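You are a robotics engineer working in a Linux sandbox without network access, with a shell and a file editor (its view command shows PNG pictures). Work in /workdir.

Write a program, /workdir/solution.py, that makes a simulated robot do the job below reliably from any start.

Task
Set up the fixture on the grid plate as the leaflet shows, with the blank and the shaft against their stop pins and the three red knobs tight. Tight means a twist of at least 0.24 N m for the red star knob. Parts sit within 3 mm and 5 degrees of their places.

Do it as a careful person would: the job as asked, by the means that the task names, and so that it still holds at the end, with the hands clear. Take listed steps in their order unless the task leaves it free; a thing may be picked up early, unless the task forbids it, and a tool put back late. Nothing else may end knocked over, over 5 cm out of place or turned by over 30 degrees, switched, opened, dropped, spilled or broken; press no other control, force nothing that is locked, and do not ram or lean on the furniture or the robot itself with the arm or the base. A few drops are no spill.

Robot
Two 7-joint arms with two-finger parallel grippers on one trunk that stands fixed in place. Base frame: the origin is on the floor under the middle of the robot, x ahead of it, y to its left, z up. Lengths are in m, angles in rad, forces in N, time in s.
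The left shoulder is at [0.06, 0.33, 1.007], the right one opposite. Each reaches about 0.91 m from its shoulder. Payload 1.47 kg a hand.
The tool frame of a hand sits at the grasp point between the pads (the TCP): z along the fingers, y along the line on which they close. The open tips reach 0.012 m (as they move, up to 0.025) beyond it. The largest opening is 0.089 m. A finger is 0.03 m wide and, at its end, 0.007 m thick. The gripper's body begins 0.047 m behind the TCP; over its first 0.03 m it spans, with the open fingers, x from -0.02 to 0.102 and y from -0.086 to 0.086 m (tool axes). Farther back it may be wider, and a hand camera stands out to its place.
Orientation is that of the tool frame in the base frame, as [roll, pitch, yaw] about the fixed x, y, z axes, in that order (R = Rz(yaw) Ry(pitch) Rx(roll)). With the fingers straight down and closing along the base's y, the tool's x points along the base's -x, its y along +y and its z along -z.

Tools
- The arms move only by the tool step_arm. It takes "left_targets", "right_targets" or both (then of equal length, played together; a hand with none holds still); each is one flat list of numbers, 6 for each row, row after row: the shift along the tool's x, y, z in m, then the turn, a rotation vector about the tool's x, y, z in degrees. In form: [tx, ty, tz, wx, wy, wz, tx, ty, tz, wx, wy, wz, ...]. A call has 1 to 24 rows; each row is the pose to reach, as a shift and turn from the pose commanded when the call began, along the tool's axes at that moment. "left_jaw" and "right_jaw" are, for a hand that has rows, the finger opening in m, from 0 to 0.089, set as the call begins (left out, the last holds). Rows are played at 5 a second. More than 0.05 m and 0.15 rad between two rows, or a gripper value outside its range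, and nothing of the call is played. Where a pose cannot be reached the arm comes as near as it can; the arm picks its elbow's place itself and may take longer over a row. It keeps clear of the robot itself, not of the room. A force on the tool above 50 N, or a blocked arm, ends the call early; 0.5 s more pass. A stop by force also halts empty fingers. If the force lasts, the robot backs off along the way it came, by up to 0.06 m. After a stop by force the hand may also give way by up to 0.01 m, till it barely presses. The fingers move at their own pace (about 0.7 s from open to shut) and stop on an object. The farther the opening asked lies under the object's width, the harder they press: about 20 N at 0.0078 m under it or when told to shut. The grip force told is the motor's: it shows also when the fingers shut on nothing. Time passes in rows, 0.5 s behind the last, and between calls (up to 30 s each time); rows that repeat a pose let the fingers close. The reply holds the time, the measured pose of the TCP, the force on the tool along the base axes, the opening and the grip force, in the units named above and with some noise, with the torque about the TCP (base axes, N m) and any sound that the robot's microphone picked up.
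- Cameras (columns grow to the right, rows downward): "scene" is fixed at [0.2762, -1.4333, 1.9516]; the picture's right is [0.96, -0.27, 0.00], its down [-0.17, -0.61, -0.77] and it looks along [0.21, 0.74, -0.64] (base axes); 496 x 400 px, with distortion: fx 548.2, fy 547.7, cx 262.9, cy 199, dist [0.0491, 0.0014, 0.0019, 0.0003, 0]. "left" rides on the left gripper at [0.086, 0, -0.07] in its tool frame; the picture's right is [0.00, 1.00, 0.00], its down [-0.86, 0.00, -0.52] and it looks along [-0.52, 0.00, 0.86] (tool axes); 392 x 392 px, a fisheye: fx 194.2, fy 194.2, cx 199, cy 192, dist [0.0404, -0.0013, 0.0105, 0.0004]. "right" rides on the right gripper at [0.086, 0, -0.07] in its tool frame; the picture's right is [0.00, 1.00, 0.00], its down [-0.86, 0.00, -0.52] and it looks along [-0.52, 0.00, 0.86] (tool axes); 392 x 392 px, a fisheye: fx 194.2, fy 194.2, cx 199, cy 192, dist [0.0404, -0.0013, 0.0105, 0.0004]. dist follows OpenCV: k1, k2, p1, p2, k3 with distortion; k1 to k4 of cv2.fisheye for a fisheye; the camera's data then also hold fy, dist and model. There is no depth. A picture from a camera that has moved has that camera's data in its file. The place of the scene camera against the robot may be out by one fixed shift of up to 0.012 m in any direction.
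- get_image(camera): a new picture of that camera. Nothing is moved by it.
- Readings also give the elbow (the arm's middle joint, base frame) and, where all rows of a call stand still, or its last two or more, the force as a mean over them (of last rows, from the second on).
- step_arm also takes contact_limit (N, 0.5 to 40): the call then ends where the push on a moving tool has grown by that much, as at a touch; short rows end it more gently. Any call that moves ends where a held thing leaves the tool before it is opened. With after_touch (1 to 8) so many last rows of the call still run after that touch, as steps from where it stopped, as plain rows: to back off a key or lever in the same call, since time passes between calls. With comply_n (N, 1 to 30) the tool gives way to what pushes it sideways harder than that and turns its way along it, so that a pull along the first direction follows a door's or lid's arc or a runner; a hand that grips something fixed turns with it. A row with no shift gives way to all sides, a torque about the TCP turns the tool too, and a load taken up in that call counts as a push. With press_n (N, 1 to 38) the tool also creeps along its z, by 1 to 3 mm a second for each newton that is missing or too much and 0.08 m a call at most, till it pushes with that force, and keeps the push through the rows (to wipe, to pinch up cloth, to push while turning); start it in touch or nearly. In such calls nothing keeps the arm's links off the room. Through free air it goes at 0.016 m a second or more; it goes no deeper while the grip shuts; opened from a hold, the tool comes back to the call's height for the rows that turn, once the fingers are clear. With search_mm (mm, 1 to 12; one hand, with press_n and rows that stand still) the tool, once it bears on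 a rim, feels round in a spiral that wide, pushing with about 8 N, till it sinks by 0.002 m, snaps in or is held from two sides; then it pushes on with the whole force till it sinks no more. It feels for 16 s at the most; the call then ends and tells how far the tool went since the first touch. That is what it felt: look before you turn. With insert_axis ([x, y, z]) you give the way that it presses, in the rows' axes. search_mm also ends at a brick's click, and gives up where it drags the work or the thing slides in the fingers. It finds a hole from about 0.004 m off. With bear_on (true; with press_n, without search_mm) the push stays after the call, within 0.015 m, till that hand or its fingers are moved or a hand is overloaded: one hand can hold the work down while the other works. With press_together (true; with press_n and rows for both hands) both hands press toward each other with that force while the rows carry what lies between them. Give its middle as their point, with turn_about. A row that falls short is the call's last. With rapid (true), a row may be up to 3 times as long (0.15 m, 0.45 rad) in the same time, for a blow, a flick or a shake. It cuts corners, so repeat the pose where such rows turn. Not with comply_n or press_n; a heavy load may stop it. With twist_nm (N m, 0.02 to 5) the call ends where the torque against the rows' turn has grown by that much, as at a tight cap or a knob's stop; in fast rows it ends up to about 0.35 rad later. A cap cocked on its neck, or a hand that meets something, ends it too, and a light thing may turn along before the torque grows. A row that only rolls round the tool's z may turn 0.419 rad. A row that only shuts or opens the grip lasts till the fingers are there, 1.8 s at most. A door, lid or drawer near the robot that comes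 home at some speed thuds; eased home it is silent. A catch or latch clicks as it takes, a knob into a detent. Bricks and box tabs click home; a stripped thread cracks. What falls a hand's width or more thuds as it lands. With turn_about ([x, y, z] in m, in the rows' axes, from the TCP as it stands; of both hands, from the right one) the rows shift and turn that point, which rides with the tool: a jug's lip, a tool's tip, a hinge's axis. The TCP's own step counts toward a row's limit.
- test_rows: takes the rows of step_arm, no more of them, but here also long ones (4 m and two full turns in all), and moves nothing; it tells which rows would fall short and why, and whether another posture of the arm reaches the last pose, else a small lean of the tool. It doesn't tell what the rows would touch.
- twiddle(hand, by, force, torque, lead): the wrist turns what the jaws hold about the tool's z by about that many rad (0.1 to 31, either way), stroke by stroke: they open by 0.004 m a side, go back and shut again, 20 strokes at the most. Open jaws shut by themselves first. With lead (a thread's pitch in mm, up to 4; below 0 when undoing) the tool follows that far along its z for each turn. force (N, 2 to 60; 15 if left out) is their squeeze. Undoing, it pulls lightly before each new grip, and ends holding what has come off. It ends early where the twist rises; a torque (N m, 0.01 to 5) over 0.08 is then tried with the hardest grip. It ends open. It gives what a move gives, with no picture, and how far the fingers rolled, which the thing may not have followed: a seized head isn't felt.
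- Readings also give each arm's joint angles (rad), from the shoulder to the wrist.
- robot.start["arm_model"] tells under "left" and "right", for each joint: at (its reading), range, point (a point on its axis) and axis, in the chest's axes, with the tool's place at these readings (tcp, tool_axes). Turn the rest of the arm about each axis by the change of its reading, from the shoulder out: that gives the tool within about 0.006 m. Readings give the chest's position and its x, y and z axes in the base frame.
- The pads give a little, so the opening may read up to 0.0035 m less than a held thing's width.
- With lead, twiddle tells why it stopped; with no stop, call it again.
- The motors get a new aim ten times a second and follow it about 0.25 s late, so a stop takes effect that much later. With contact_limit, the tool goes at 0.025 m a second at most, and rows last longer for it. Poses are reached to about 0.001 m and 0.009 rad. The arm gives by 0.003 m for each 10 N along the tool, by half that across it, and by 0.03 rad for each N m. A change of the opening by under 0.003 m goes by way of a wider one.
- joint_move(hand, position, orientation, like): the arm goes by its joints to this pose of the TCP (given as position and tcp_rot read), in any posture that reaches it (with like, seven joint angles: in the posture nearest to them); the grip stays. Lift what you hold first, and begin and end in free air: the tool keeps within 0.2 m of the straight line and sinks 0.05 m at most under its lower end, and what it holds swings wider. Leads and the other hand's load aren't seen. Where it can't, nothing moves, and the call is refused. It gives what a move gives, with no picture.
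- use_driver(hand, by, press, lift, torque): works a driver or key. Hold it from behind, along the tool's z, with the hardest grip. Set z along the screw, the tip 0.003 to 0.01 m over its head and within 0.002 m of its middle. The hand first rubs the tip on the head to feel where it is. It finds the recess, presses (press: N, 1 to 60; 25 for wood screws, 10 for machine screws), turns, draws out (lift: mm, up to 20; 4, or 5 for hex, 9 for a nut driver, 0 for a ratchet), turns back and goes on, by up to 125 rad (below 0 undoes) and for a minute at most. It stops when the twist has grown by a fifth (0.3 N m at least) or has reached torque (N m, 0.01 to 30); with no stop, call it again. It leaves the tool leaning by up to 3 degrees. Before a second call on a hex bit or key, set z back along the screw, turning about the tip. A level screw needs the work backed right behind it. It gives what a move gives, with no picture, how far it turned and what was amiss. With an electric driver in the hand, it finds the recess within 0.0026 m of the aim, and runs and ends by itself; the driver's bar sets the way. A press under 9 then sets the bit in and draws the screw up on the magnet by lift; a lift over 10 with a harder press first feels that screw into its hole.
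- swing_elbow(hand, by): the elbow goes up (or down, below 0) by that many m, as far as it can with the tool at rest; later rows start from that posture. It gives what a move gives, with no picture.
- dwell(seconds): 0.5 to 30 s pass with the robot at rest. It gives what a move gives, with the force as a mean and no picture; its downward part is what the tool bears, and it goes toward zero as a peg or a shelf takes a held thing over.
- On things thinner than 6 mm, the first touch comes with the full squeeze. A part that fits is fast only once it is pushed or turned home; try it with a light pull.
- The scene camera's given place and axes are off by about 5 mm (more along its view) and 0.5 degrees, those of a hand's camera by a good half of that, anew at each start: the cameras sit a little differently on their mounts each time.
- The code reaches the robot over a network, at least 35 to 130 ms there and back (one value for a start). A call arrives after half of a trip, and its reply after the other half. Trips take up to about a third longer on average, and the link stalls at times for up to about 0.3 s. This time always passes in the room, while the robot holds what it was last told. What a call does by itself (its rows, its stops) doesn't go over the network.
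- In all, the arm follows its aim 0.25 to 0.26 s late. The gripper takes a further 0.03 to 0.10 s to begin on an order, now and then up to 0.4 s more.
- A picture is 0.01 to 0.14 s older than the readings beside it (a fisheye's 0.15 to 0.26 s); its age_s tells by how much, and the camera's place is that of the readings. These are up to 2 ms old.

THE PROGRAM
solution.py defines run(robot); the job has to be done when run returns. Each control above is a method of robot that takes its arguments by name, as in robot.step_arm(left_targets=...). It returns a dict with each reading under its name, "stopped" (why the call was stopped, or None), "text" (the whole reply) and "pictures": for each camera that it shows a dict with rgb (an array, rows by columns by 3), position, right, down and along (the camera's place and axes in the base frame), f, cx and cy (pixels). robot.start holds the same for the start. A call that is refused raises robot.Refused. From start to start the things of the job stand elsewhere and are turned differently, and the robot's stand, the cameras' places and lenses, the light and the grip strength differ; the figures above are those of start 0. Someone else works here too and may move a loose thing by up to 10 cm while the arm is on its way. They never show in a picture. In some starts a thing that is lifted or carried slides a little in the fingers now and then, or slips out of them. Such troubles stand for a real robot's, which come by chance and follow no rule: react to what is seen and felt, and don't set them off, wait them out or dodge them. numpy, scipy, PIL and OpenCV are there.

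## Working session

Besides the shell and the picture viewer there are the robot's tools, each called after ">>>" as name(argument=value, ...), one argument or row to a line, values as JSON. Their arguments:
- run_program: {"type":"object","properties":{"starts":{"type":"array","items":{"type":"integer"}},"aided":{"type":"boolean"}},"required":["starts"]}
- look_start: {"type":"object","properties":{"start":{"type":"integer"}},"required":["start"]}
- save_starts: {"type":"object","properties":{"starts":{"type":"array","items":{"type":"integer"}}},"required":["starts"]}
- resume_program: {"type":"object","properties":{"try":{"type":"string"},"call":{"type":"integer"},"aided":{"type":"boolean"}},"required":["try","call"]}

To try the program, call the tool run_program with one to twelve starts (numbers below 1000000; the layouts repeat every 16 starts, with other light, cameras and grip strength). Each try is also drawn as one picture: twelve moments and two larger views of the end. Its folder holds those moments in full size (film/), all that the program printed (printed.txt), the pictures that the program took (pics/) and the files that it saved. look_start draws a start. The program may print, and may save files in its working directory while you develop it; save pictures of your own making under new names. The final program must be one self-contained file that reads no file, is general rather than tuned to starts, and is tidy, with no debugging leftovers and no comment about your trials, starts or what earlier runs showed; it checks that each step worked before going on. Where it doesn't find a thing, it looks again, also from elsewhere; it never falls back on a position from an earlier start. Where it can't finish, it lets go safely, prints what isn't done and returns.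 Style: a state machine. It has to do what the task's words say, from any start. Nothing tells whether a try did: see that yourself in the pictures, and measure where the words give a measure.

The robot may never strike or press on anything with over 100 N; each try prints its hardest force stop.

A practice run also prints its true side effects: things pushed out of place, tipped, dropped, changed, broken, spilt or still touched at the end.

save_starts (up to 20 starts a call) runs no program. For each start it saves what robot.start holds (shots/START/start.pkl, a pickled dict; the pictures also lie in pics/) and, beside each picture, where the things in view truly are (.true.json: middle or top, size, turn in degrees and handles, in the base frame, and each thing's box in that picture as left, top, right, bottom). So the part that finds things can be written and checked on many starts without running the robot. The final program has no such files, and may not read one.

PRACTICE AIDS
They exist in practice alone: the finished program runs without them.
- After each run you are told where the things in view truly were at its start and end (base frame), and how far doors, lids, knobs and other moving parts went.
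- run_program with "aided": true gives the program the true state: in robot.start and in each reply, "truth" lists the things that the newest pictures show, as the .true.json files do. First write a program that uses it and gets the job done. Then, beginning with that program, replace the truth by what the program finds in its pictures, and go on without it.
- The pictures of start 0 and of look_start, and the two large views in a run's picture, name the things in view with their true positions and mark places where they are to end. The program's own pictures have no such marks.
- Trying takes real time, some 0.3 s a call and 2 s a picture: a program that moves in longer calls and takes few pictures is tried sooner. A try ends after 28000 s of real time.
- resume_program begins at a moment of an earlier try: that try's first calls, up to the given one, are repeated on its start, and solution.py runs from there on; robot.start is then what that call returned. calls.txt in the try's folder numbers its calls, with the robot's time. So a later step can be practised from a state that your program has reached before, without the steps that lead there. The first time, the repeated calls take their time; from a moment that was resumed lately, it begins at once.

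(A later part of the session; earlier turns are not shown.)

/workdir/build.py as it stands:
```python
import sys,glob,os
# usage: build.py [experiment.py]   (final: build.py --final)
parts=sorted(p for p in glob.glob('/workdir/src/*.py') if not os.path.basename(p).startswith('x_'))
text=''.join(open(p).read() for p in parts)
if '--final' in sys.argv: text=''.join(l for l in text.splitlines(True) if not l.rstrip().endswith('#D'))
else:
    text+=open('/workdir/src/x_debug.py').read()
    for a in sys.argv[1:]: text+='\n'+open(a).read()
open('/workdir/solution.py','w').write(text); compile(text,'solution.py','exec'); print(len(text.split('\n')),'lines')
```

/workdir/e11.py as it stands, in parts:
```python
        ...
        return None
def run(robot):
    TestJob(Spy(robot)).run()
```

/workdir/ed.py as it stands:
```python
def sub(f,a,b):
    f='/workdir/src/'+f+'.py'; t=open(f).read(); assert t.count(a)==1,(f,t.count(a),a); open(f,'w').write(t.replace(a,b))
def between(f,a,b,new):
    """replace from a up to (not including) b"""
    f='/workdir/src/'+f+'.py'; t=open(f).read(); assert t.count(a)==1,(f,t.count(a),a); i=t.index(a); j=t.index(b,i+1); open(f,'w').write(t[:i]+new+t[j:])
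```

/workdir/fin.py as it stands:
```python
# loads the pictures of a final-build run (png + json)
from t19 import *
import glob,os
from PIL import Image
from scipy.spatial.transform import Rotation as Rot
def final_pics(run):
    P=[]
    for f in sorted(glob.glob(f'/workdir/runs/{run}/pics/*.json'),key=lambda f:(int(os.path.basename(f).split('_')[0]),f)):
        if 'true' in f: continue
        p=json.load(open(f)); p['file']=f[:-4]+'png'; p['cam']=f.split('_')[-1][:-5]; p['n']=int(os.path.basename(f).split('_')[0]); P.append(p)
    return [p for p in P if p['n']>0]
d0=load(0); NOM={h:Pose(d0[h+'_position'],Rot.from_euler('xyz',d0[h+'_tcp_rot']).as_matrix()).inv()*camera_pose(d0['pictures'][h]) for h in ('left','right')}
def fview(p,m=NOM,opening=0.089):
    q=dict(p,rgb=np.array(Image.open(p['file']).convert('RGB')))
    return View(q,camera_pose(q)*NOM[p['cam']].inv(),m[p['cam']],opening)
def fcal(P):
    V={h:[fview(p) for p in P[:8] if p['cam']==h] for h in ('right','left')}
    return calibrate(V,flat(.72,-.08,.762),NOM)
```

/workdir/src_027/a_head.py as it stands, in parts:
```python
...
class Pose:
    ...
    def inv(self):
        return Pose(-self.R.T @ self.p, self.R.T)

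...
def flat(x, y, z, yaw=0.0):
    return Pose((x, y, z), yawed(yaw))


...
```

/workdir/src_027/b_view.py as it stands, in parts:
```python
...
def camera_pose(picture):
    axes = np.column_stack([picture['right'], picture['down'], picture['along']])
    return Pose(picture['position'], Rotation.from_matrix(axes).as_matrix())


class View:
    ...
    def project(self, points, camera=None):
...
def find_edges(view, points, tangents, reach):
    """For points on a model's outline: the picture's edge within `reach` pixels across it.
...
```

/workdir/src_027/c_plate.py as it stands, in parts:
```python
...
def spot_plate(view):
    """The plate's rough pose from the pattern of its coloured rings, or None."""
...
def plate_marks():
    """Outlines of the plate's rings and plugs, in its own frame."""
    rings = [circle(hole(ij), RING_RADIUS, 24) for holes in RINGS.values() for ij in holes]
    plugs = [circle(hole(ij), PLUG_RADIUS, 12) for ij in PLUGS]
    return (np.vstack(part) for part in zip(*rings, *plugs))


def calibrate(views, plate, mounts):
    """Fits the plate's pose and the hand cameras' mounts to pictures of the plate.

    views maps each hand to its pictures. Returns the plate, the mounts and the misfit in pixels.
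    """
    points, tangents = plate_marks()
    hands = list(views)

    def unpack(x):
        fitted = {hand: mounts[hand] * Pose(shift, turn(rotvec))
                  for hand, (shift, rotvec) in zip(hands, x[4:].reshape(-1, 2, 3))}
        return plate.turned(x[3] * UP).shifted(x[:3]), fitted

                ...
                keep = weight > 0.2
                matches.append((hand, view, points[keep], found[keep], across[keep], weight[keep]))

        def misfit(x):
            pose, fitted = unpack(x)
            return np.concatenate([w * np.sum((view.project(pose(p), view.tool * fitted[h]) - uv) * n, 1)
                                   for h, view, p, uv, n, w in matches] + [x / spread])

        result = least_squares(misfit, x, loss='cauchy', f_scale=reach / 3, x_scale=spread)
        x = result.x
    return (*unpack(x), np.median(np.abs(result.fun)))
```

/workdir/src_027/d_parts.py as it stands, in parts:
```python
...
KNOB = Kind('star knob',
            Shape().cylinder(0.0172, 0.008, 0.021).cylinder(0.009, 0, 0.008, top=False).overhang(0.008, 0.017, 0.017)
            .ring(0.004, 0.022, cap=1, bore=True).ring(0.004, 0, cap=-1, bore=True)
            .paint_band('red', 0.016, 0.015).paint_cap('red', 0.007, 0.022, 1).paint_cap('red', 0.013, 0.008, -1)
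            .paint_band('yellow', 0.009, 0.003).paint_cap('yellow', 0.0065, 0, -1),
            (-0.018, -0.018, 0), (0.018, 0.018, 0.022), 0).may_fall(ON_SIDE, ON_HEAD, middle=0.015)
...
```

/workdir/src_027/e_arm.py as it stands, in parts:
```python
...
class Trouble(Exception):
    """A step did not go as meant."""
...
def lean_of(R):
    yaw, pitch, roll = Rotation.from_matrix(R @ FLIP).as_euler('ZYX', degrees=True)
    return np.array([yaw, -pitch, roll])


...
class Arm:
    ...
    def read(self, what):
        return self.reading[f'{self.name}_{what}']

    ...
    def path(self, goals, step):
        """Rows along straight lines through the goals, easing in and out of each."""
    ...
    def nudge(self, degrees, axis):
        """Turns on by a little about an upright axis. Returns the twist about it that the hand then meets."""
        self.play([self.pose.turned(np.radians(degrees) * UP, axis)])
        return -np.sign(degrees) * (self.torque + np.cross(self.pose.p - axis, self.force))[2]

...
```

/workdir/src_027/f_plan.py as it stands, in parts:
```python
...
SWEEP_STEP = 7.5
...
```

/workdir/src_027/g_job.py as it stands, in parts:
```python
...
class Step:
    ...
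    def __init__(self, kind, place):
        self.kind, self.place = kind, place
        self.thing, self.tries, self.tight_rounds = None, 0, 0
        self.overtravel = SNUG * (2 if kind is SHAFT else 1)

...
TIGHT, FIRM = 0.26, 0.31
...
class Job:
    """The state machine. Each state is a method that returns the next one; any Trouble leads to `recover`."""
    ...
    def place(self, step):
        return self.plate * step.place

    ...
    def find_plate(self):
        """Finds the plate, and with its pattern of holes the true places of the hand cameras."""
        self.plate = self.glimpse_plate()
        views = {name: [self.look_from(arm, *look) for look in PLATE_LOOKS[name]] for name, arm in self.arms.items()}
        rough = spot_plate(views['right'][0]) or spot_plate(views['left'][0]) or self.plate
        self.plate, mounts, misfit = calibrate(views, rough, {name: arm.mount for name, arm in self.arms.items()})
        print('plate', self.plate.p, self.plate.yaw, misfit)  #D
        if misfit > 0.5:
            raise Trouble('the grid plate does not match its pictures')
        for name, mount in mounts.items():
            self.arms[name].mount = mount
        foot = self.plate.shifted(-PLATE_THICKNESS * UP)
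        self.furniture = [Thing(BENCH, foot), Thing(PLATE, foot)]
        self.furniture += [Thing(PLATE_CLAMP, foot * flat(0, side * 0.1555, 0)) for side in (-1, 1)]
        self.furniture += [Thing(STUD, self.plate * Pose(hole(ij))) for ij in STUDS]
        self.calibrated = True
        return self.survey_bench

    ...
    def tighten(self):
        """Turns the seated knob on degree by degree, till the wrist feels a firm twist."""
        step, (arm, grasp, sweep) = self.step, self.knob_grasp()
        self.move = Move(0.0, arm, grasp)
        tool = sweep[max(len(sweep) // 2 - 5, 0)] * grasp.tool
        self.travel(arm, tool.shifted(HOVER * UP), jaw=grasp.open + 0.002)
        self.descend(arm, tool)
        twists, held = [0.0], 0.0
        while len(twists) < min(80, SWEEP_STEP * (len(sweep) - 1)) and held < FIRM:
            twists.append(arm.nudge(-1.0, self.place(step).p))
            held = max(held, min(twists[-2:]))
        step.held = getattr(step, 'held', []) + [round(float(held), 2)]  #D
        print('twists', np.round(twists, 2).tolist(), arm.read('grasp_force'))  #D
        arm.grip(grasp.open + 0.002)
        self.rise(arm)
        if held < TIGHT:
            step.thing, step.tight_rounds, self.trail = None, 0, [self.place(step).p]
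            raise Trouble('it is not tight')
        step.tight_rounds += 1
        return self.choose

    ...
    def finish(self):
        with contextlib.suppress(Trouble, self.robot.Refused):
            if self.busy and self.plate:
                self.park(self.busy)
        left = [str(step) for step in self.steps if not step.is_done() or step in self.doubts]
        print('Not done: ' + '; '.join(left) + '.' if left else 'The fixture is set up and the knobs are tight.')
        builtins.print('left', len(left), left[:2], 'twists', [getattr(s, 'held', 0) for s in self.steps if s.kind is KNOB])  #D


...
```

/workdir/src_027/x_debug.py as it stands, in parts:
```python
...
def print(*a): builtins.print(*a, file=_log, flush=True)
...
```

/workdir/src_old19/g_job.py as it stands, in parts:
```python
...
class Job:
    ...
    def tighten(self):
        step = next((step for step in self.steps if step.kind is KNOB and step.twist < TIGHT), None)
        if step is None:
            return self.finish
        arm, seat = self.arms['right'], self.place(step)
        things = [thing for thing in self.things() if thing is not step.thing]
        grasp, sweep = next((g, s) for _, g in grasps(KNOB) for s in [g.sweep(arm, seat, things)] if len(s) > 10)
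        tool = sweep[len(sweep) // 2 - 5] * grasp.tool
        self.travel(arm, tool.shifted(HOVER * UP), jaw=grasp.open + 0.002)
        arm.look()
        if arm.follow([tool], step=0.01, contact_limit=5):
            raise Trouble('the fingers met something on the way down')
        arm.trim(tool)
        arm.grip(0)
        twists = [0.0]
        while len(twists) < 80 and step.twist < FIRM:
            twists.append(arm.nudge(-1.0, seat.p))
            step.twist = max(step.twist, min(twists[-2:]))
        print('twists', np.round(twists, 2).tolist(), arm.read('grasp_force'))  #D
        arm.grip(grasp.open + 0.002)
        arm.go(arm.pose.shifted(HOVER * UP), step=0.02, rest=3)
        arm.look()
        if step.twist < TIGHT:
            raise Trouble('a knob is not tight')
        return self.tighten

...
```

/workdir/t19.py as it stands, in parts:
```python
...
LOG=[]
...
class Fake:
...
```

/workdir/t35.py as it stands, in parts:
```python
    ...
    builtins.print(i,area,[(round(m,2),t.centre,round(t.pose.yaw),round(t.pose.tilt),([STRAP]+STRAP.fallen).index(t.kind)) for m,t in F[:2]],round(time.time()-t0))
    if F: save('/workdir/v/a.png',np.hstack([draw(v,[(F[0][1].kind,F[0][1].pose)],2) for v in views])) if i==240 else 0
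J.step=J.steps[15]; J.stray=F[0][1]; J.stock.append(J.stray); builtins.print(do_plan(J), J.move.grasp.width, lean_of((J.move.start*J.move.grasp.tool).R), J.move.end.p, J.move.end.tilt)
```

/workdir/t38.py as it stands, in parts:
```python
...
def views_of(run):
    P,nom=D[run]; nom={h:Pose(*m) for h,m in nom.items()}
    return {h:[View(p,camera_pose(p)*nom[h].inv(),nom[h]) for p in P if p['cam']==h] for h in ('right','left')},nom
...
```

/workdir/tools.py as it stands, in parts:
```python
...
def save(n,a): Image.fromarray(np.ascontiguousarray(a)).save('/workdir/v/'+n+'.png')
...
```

```bash
cd /workdir && cat > /tmp/p5.py <<'E'
from ed import *
sub('c_plate','''    views maps each hand to its pictures. Returns the plate, the mounts and the misfit in pixels.
''','''    views maps each hand to its pictures. Returns the plate, the mounts, and the share of the edges
    found that agree with the fit, for the hand that does worse.
''')
sub('c_plate','''        result = least_squares(misfit, x, loss='cauchy', f_scale=reach / 3, x_scale=spread)
        x = result.x
    return (*unpack(x), np.median(np.abs(result.fun)))
''','''        x = least_squares(misfit, x, loss='cauchy', f_scale=reach / 3, x_scale=spread).x
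    pose, fitted = unpack(x)
    return pose, fitted, min(agreement(pose, views[hand], fitted[hand]) for hand in hands)
''')
sub('c_plate','''def calibrate(views''','''def agreement(plate, views, mount):
    """Of the edges that one camera's pictures show near the plate's marks, the share that lies right on them."""
    points, tangents = plate_marks()
    agreeing, total = 0.0, 1.0
    for view in views:
        view.camera = view.tool * mount
        found, across, weight = find_edges(view, plate(points), tangents @ plate.R.T, 1.5)
        agreeing += weight @ (np.abs(np.sum((found - view.project(plate(points))) * across, 1)) < 0.7)
        total += weight.sum()
    return agreeing / total


def calibrate(views''')
between('g_job','''        rough = spot_plate(views['right'][0])''','''        for name, mount in mounts.items():''','''        guesses = list(filter(None, map(spot_plate, itertools.chain(*views.values())))) or [self.plate]
        guesses.append(flat(*np.median([[*guess.p, guess.yaw] for guess in guesses], 0)))
        mounts = {name: arm.mount for name, arm in self.arms.items()}
        self.plate, mounts, match = max((calibrate(views, guess, mounts) for guess in guesses), key=lambda c: c[2])
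        print('plate', self.plate.p, self.plate.yaw, match)  #D
        if match < 0.8:
            raise Trouble('the grid plate does not match its pictures')
''')
sub('g_job','''        self.thing, self.tries, self.tight_rounds = None, 0, 0
''','''        self.thing, self.tries, self.tight_rounds, self.twist = None, 0, 0, 0.0
''')
sub('g_job','''        twists, held = [0.0], 0.0
        while len(twists) < min(80, SWEEP_STEP * (len(sweep) - 1)) and held < FIRM:
            twists.append(arm.nudge(-1.0, self.place(step).p))
            held = max(held, min(twists[-2:]))
        step.held = getattr(step, 'held', []) + [round(float(held), 2)]  #D
''','''        twists, step.twist = [0.0], 0.0
        while len(twists) < min(80, SWEEP_STEP * (len(sweep) - 1)) and step.twist < FIRM:
            twists.append(arm.nudge(-1.0, self.place(step).p))
            step.twist = max(step.twist, min(twists[-2:]))
''')
sub('g_job','if held < TIGHT:','if step.twist < TIGHT:')
between('g_job','''        print('Not done: ' +''','''

def run(robot)''','''        twists = ', '.join(f'{step.twist:.2f}' for step in self.steps if step.kind is KNOB)
        print(f'Not done: {"; ".join(left)}.' if left else f'The fixture is set up; the knobs hold {twists} N m.')
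        builtins.print('left', len(left), left[:2], 'twists', twists)  #D
''')
E
PYTHONPATH=$PYTHONPATH:/workdir python3 /tmp/p5.py
cat > t40.py <<'E'
from t38 import *
for run in list(D)[int(sys.argv[1])::2]:
    V,nom=views_of(run); J=Job(Fake(0)); it={h:iter(V[h]) for h in V}
    for h,a in J.arms.items(): a.mount=nom[h]
    J.glimpse_plate=lambda: flat(.72,-.08,.762); J.look_from=lambda arm,*l: next(it[arm.name]); t0=time.time()
    J.find_plate(); ref,mr,_=calibrate(V,flat(.72,-.08,.762),nom)
    builtins.print(run,round(LOG[-1][-1],2),np.round((J.plate.p-ref.p)*1000,2),[round(float(np.linalg.norm(J.arms[h].mount.p-mr[h].p))*1000,2) for h in V],'%.0fs'%(time.time()-t0),flush=True)
E
(OMP_NUM_THREADS=1 timeout 500 python3 t40.py 0 > /tmp/c0.txt & OMP_NUM_THREADS=1 timeout 500 python3 t40.py 1 > /tmp/c1.txt; wait); sort -k2 /tmp/c0.txt /tmp/c1.txt | awk 'NR<=6||/127/'; cat /tmp/c0.txt /tmp/c1.txt | python3 -c "
import sys,re
L=[list(map(float,re.findall(r'-?\d+\.\d*',l))) for l in sys.stdin]; print(len(L),'max dev',max(max(map(abs,l[1:])) for l in L))"
cat > endsheet2.py <<'E'
# end pictures of final-build runs: python3 endsheet2.py 027
import sys,glob,os,numpy as np,cv2
from PIL import Image
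rows=[]
for d in sorted(glob.glob(f'/workdir/runs/{sys.argv[1]}_start*')):
    if 'Not done' in open(d+'/printed.txt').read(): continue
    F=sorted(glob.glob(d+'/pics/*_right.png')+glob.glob(d+'/pics/*_left.png'),key=lambda f:int(os.path.basename(f).split('_')[0]))
    ims=[np.array(Image.open(F[k]).convert('RGB'))[10:290,40:350] for k in (-7,-3)]
    im=(255*(np.hstack(ims)/255.)**0.75).astype(np.uint8).copy(); cv2.putText(im,d.split('start')[1],(5,20),0,0.7,(255,255,0),2); rows.append(im)
while len(rows)%3: rows.append(0*rows[0])
Image.fromarray(np.vstack([np.hstack(rows[i:i+3]) for i in range(0,len(rows),3)])).save('/workdir/v/a.png')
E
python3 endsheet2.py 027
```

```text
027_start126 0.92 [ 0.    0.   -0.01] [0.04, 0.01] 8s
023_start100 0.92 [ 0.   -0.   -0.01] [0.01, 0.02] 8s
027_start131 0.92 [ 0.   -0.   -0.01] [0.01, 0.0] 7s
026_start6 0.92 [ 0.   -0.   -0.01] [0.02, 0.02] 8s
027_start124 0.92 [-0.   -0.    0.01] [0.03, 0.0] 7s
027_start128 0.92 [-0.  0.  0.] [0.0, 0.02] 7s
028_start127 0.98 [ 0. -0.  0.] [0.0, 0.01] 5s
027_start127 0.98 [-0.  0.  0.] [0.0, 0.0] 7s
47 max dev 0.04
```

View /workdir/v/a.png

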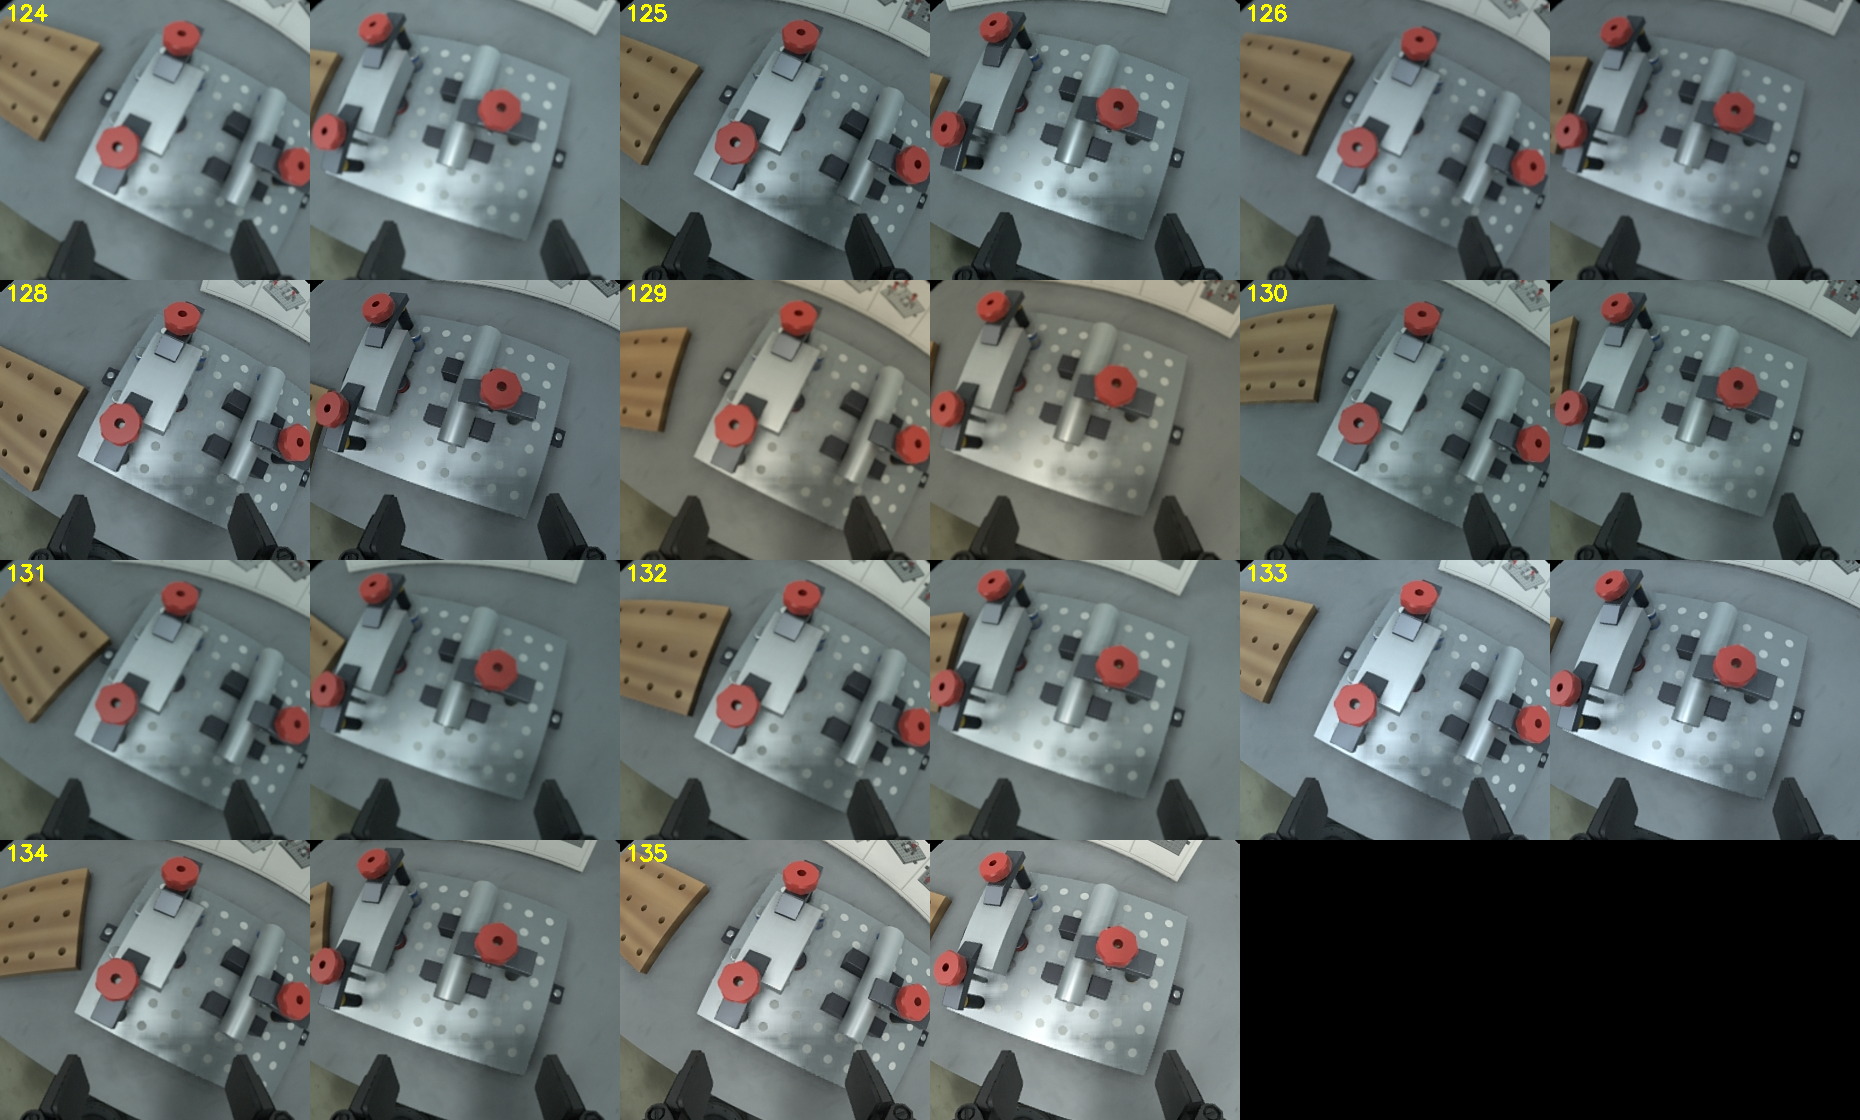

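```bash
cd /workdir && cat > t41.py <<'E'
from fin import *
run=sys.argv[1]; P=final_pics(run); T={int(l.split()[0]):float(l.split()[1]) for l in open(f'runs/{run}/calls.txt')}
a,b=float(sys.argv[2]),float(sys.argv[3])
for k,p in enumerate(P):
    t=T.get(p['n']-1,0)
    if a<t<b:
        tool=camera_pose(p)*NOM[p['cam']].inv(); builtins.print(k,p['n'],t,p['cam'][0],tool.p,np.round(lean_of(tool.R)))
E
python3 t41.py 027_start124 1400 2100 | cut -c1-80 | tail -60
```

```text
177 795 1423.2 l [0.671 0.056 0.874] [-24.  30.  -0.]
178 797 1425.2 l [0.765 0.101 0.874] [-24.  30.  -0.]
179 799 1430.3 l [0.78  0.008 0.875] [-24.  30.  -0.]
180 803 1435.0 r [ 0.71  -0.202  0.875] [18. 30. -0.]
181 806 1438.5 r [ 0.616 -0.151  0.872] [18. 30. -0.]
182 808 1440.8 r [ 0.66  -0.051  0.876] [18. 30. -0.]
183 810 1443.3 r [ 0.73  -0.112  0.874] [19. 30. -0.]
184 812 1449.9 r [ 0.712 -0.092  0.875] [27. 30. -0.]
185 814 1456.0 r [ 0.615 -0.051  0.876] [27. 30. -0.]
186 816 1458.3 r [0.64  0.051 0.874] [27. 30.  0.]
187 818 1460.6 r [0.721 0.001 0.874] [27. 30. -0.]
188 820 1464.3 r [ 0.769 -0.087  0.874] [25. 30.  0.]
189 822 1468.3 r [ 0.67  -0.042  0.876] [25. 30. -0.]
190 824 1470.8 r [0.7   0.06  0.873] [25. 30. -0.]
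191 826 1472.8 r [0.774 0.005 0.875] [25. 30. -0.]
192 829 1476.8 r [ 0.572 -0.274  0.82 ] [67. 20. -0.]
193 849 1497.2 r [ 0.692 -0.233  0.876] [16. 12.  0.]
194 851 1499.2 r [ 0.603 -0.174  0.871] [16. 12.  0.]
195 853 1501.3 r [ 0.649 -0.077  0.873] [16. 12. -0.]
196 855 1504.1 r [ 0.719 -0.142  0.872] [16. 12. -0.]
197 858 1506.2 r [ 0.74  -0.359  0.82 ] [77. 15. -0.]
198 883 1542.8 r [ 0.654 -0.086  0.874] [29. 12. -0.]
199 885 1549.4 r [ 0.556 -0.053  0.872] [30. 12. -0.]
200 887 1553.5 r [0.576 0.054 0.872] [29. 12. -0.]
201 889 1557.1 r [0.66  0.008 0.872] [30. 12. -0.]
202 891 1561.6 r [ 0.708 -0.203  0.878] [18. 30. -0.]
203 893 1563.6 r [ 0.617 -0.15   0.874] [18. 30. -0.]
204 895 1565.7 r [ 0.658 -0.052  0.875] [18. 30.  0.]
205 897 1567.7 r [ 0.731 -0.112  0.875] [18. 30. -0.]
206 899 1573.5 r [ 0.713 -0.092  0.874] [27. 30. -0.]
207 901 1583.0 r [ 0.613 -0.051  0.873] [27. 30. -0.]
208 903 1585.0 r [0.643 0.052 0.873] [27. 30. -0.]
209 905 1588.6 r [0.722 0.002 0.876] [27. 30. -0.]
210 907 1591.0 r [ 0.765 -0.084  0.874] [25. 30. -1.]
211 909 1593.5 r [ 0.672 -0.044  0.875] [25. 30.  0.]
212 911 1600.5 r [0.699 0.057 0.874] [25. 30. -0.]
213 913 1603.5 r [0.774 0.007 0.875] [25. 30. -0.]
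214 915 1608.9 r [ 0.694 -0.231  0.875] [16. 12. -0.]
215 917 1611.7 r [ 0.603 -0.175  0.873] [16. 12. -0.]
216 919 1617.7 r [ 0.649 -0.082  0.873] [16. 12. -0.]
217 922 1626.0 r [ 0.722 -0.141  0.874] [16. 12.  0.]
218 924 1628.4 r [ 0.654 -0.084  0.872] [30. 12. -0.]
219 926 1630.7 r [ 0.554 -0.049  0.875] [30. 12. -0.]
220 928 1633.0 r [0.577 0.052 0.871] [30. 12. -0.]
221 930 1635.8 r [0.661 0.009 0.875] [30. 12. -0.]
222 933 1644.1 r [ 0.547 -0.391  0.822] [-10.  40.  -0.]
223 952 1684.7 r [ 0.55  -0.175  0.876] [27. 12. -0.]
224 954 1689.4 r [ 0.452 -0.135  0.872] [26. 12. -0.]
225 956 1694.5 r [ 0.478 -0.032  0.874] [27. 12. -0.]
226 958 1699.3 r [ 0.56  -0.083  0.872] [27. 12. -0.]
227 963 1712.4 l [ 0.554 -0.075  0.825] [-40.  40.   0.]
228 1085 1991.2 r [ 0.694 -0.233  0.89 ] [16. 12. -0.]
229 1087 1997.5 r [ 0.604 -0.174  0.888] [16. 12.  0.]
230 1089 2003.8 r [ 0.647 -0.079  0.887] [16. 12. -0.]
231 1091 2010.1 r [ 0.717 -0.142  0.887] [16. 12. -0.]
232 1093 2016.8 r [ 0.657 -0.085  0.885] [30. 12.  0.]
233 1095 2023.5 r [ 0.555 -0.051  0.888] [29. 12. -0.]
234 1098 2035.2 r [0.577 0.054 0.887] [30. 12. -0.]
235 1100 2041.5 r [0.658 0.007 0.886] [30. 12. -0.]
236 1103 2050.5 r [ 0.558 -0.456  0.82 ] [-10.   0.  -0.]
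```

```bash
cd /workdir && python3 build.py --final && rm -rf src_029 && cp -r src src_029 && cp solution.py sol_029.py; cat > lint.py <<'E'
import ast,builtins,sys,re,dis,types
src=open('/workdir/solution.py').read(); t=ast.parse(src)
g={}; exec(compile(src,'s','exec'),g)
def walk(c):
    for i in dis.get_instructions(c):
        if i.opname=='LOAD_GLOBAL' and i.argval not in g and not hasattr(builtins,i.argval): print('undefined',i.argval,c.co_name)
    for k in c.co_consts:
        if isinstance(k,types.CodeType): walk(k)
walk(compile(src,'s','exec'))
print('unused',[n for n in g if not n.startswith('__') and len(re.findall(r'\b'+n+r'\b',src))<2])
meth=[f.name for c in t.body if isinstance(c,ast.ClassDef) for f in c.body if isinstance(f,ast.FunctionDef) and not f.name.startswith('__')]
print('unused methods',[m for m in meth if len(re.findall(r'\b'+m+r'\b',src))<2])
print('long',[i for i,l in enumerate(src.split('\n')) if len(l)>120],'debug',re.findall(r'#D|builtins|\.note|seek\.rated|robot\.tag|open\(|truth',src))
E
python3 lint.py; tail -14 solution.py
```

```text
2014 lines
unused []
unused methods []
long [] debug []
                self.rise(arm)
        return self.finish

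    def finish(self):
        with contextlib.suppress(Trouble, self.robot.Refused):
            if self.busy and self.plate:
                self.park(self.busy)
        left = [str(step) for step in self.steps if not step.is_done() or step in self.doubts]
        twists = ', '.join(f'{step.twist:.2f}' for step in self.steps if step.kind is KNOB)
        print(f'Not done: {"; ".join(left)}.' if left else f'The fixture is set up; the knobs hold {twists} N m.')


def run(robot):
    Job(robot).run()
```

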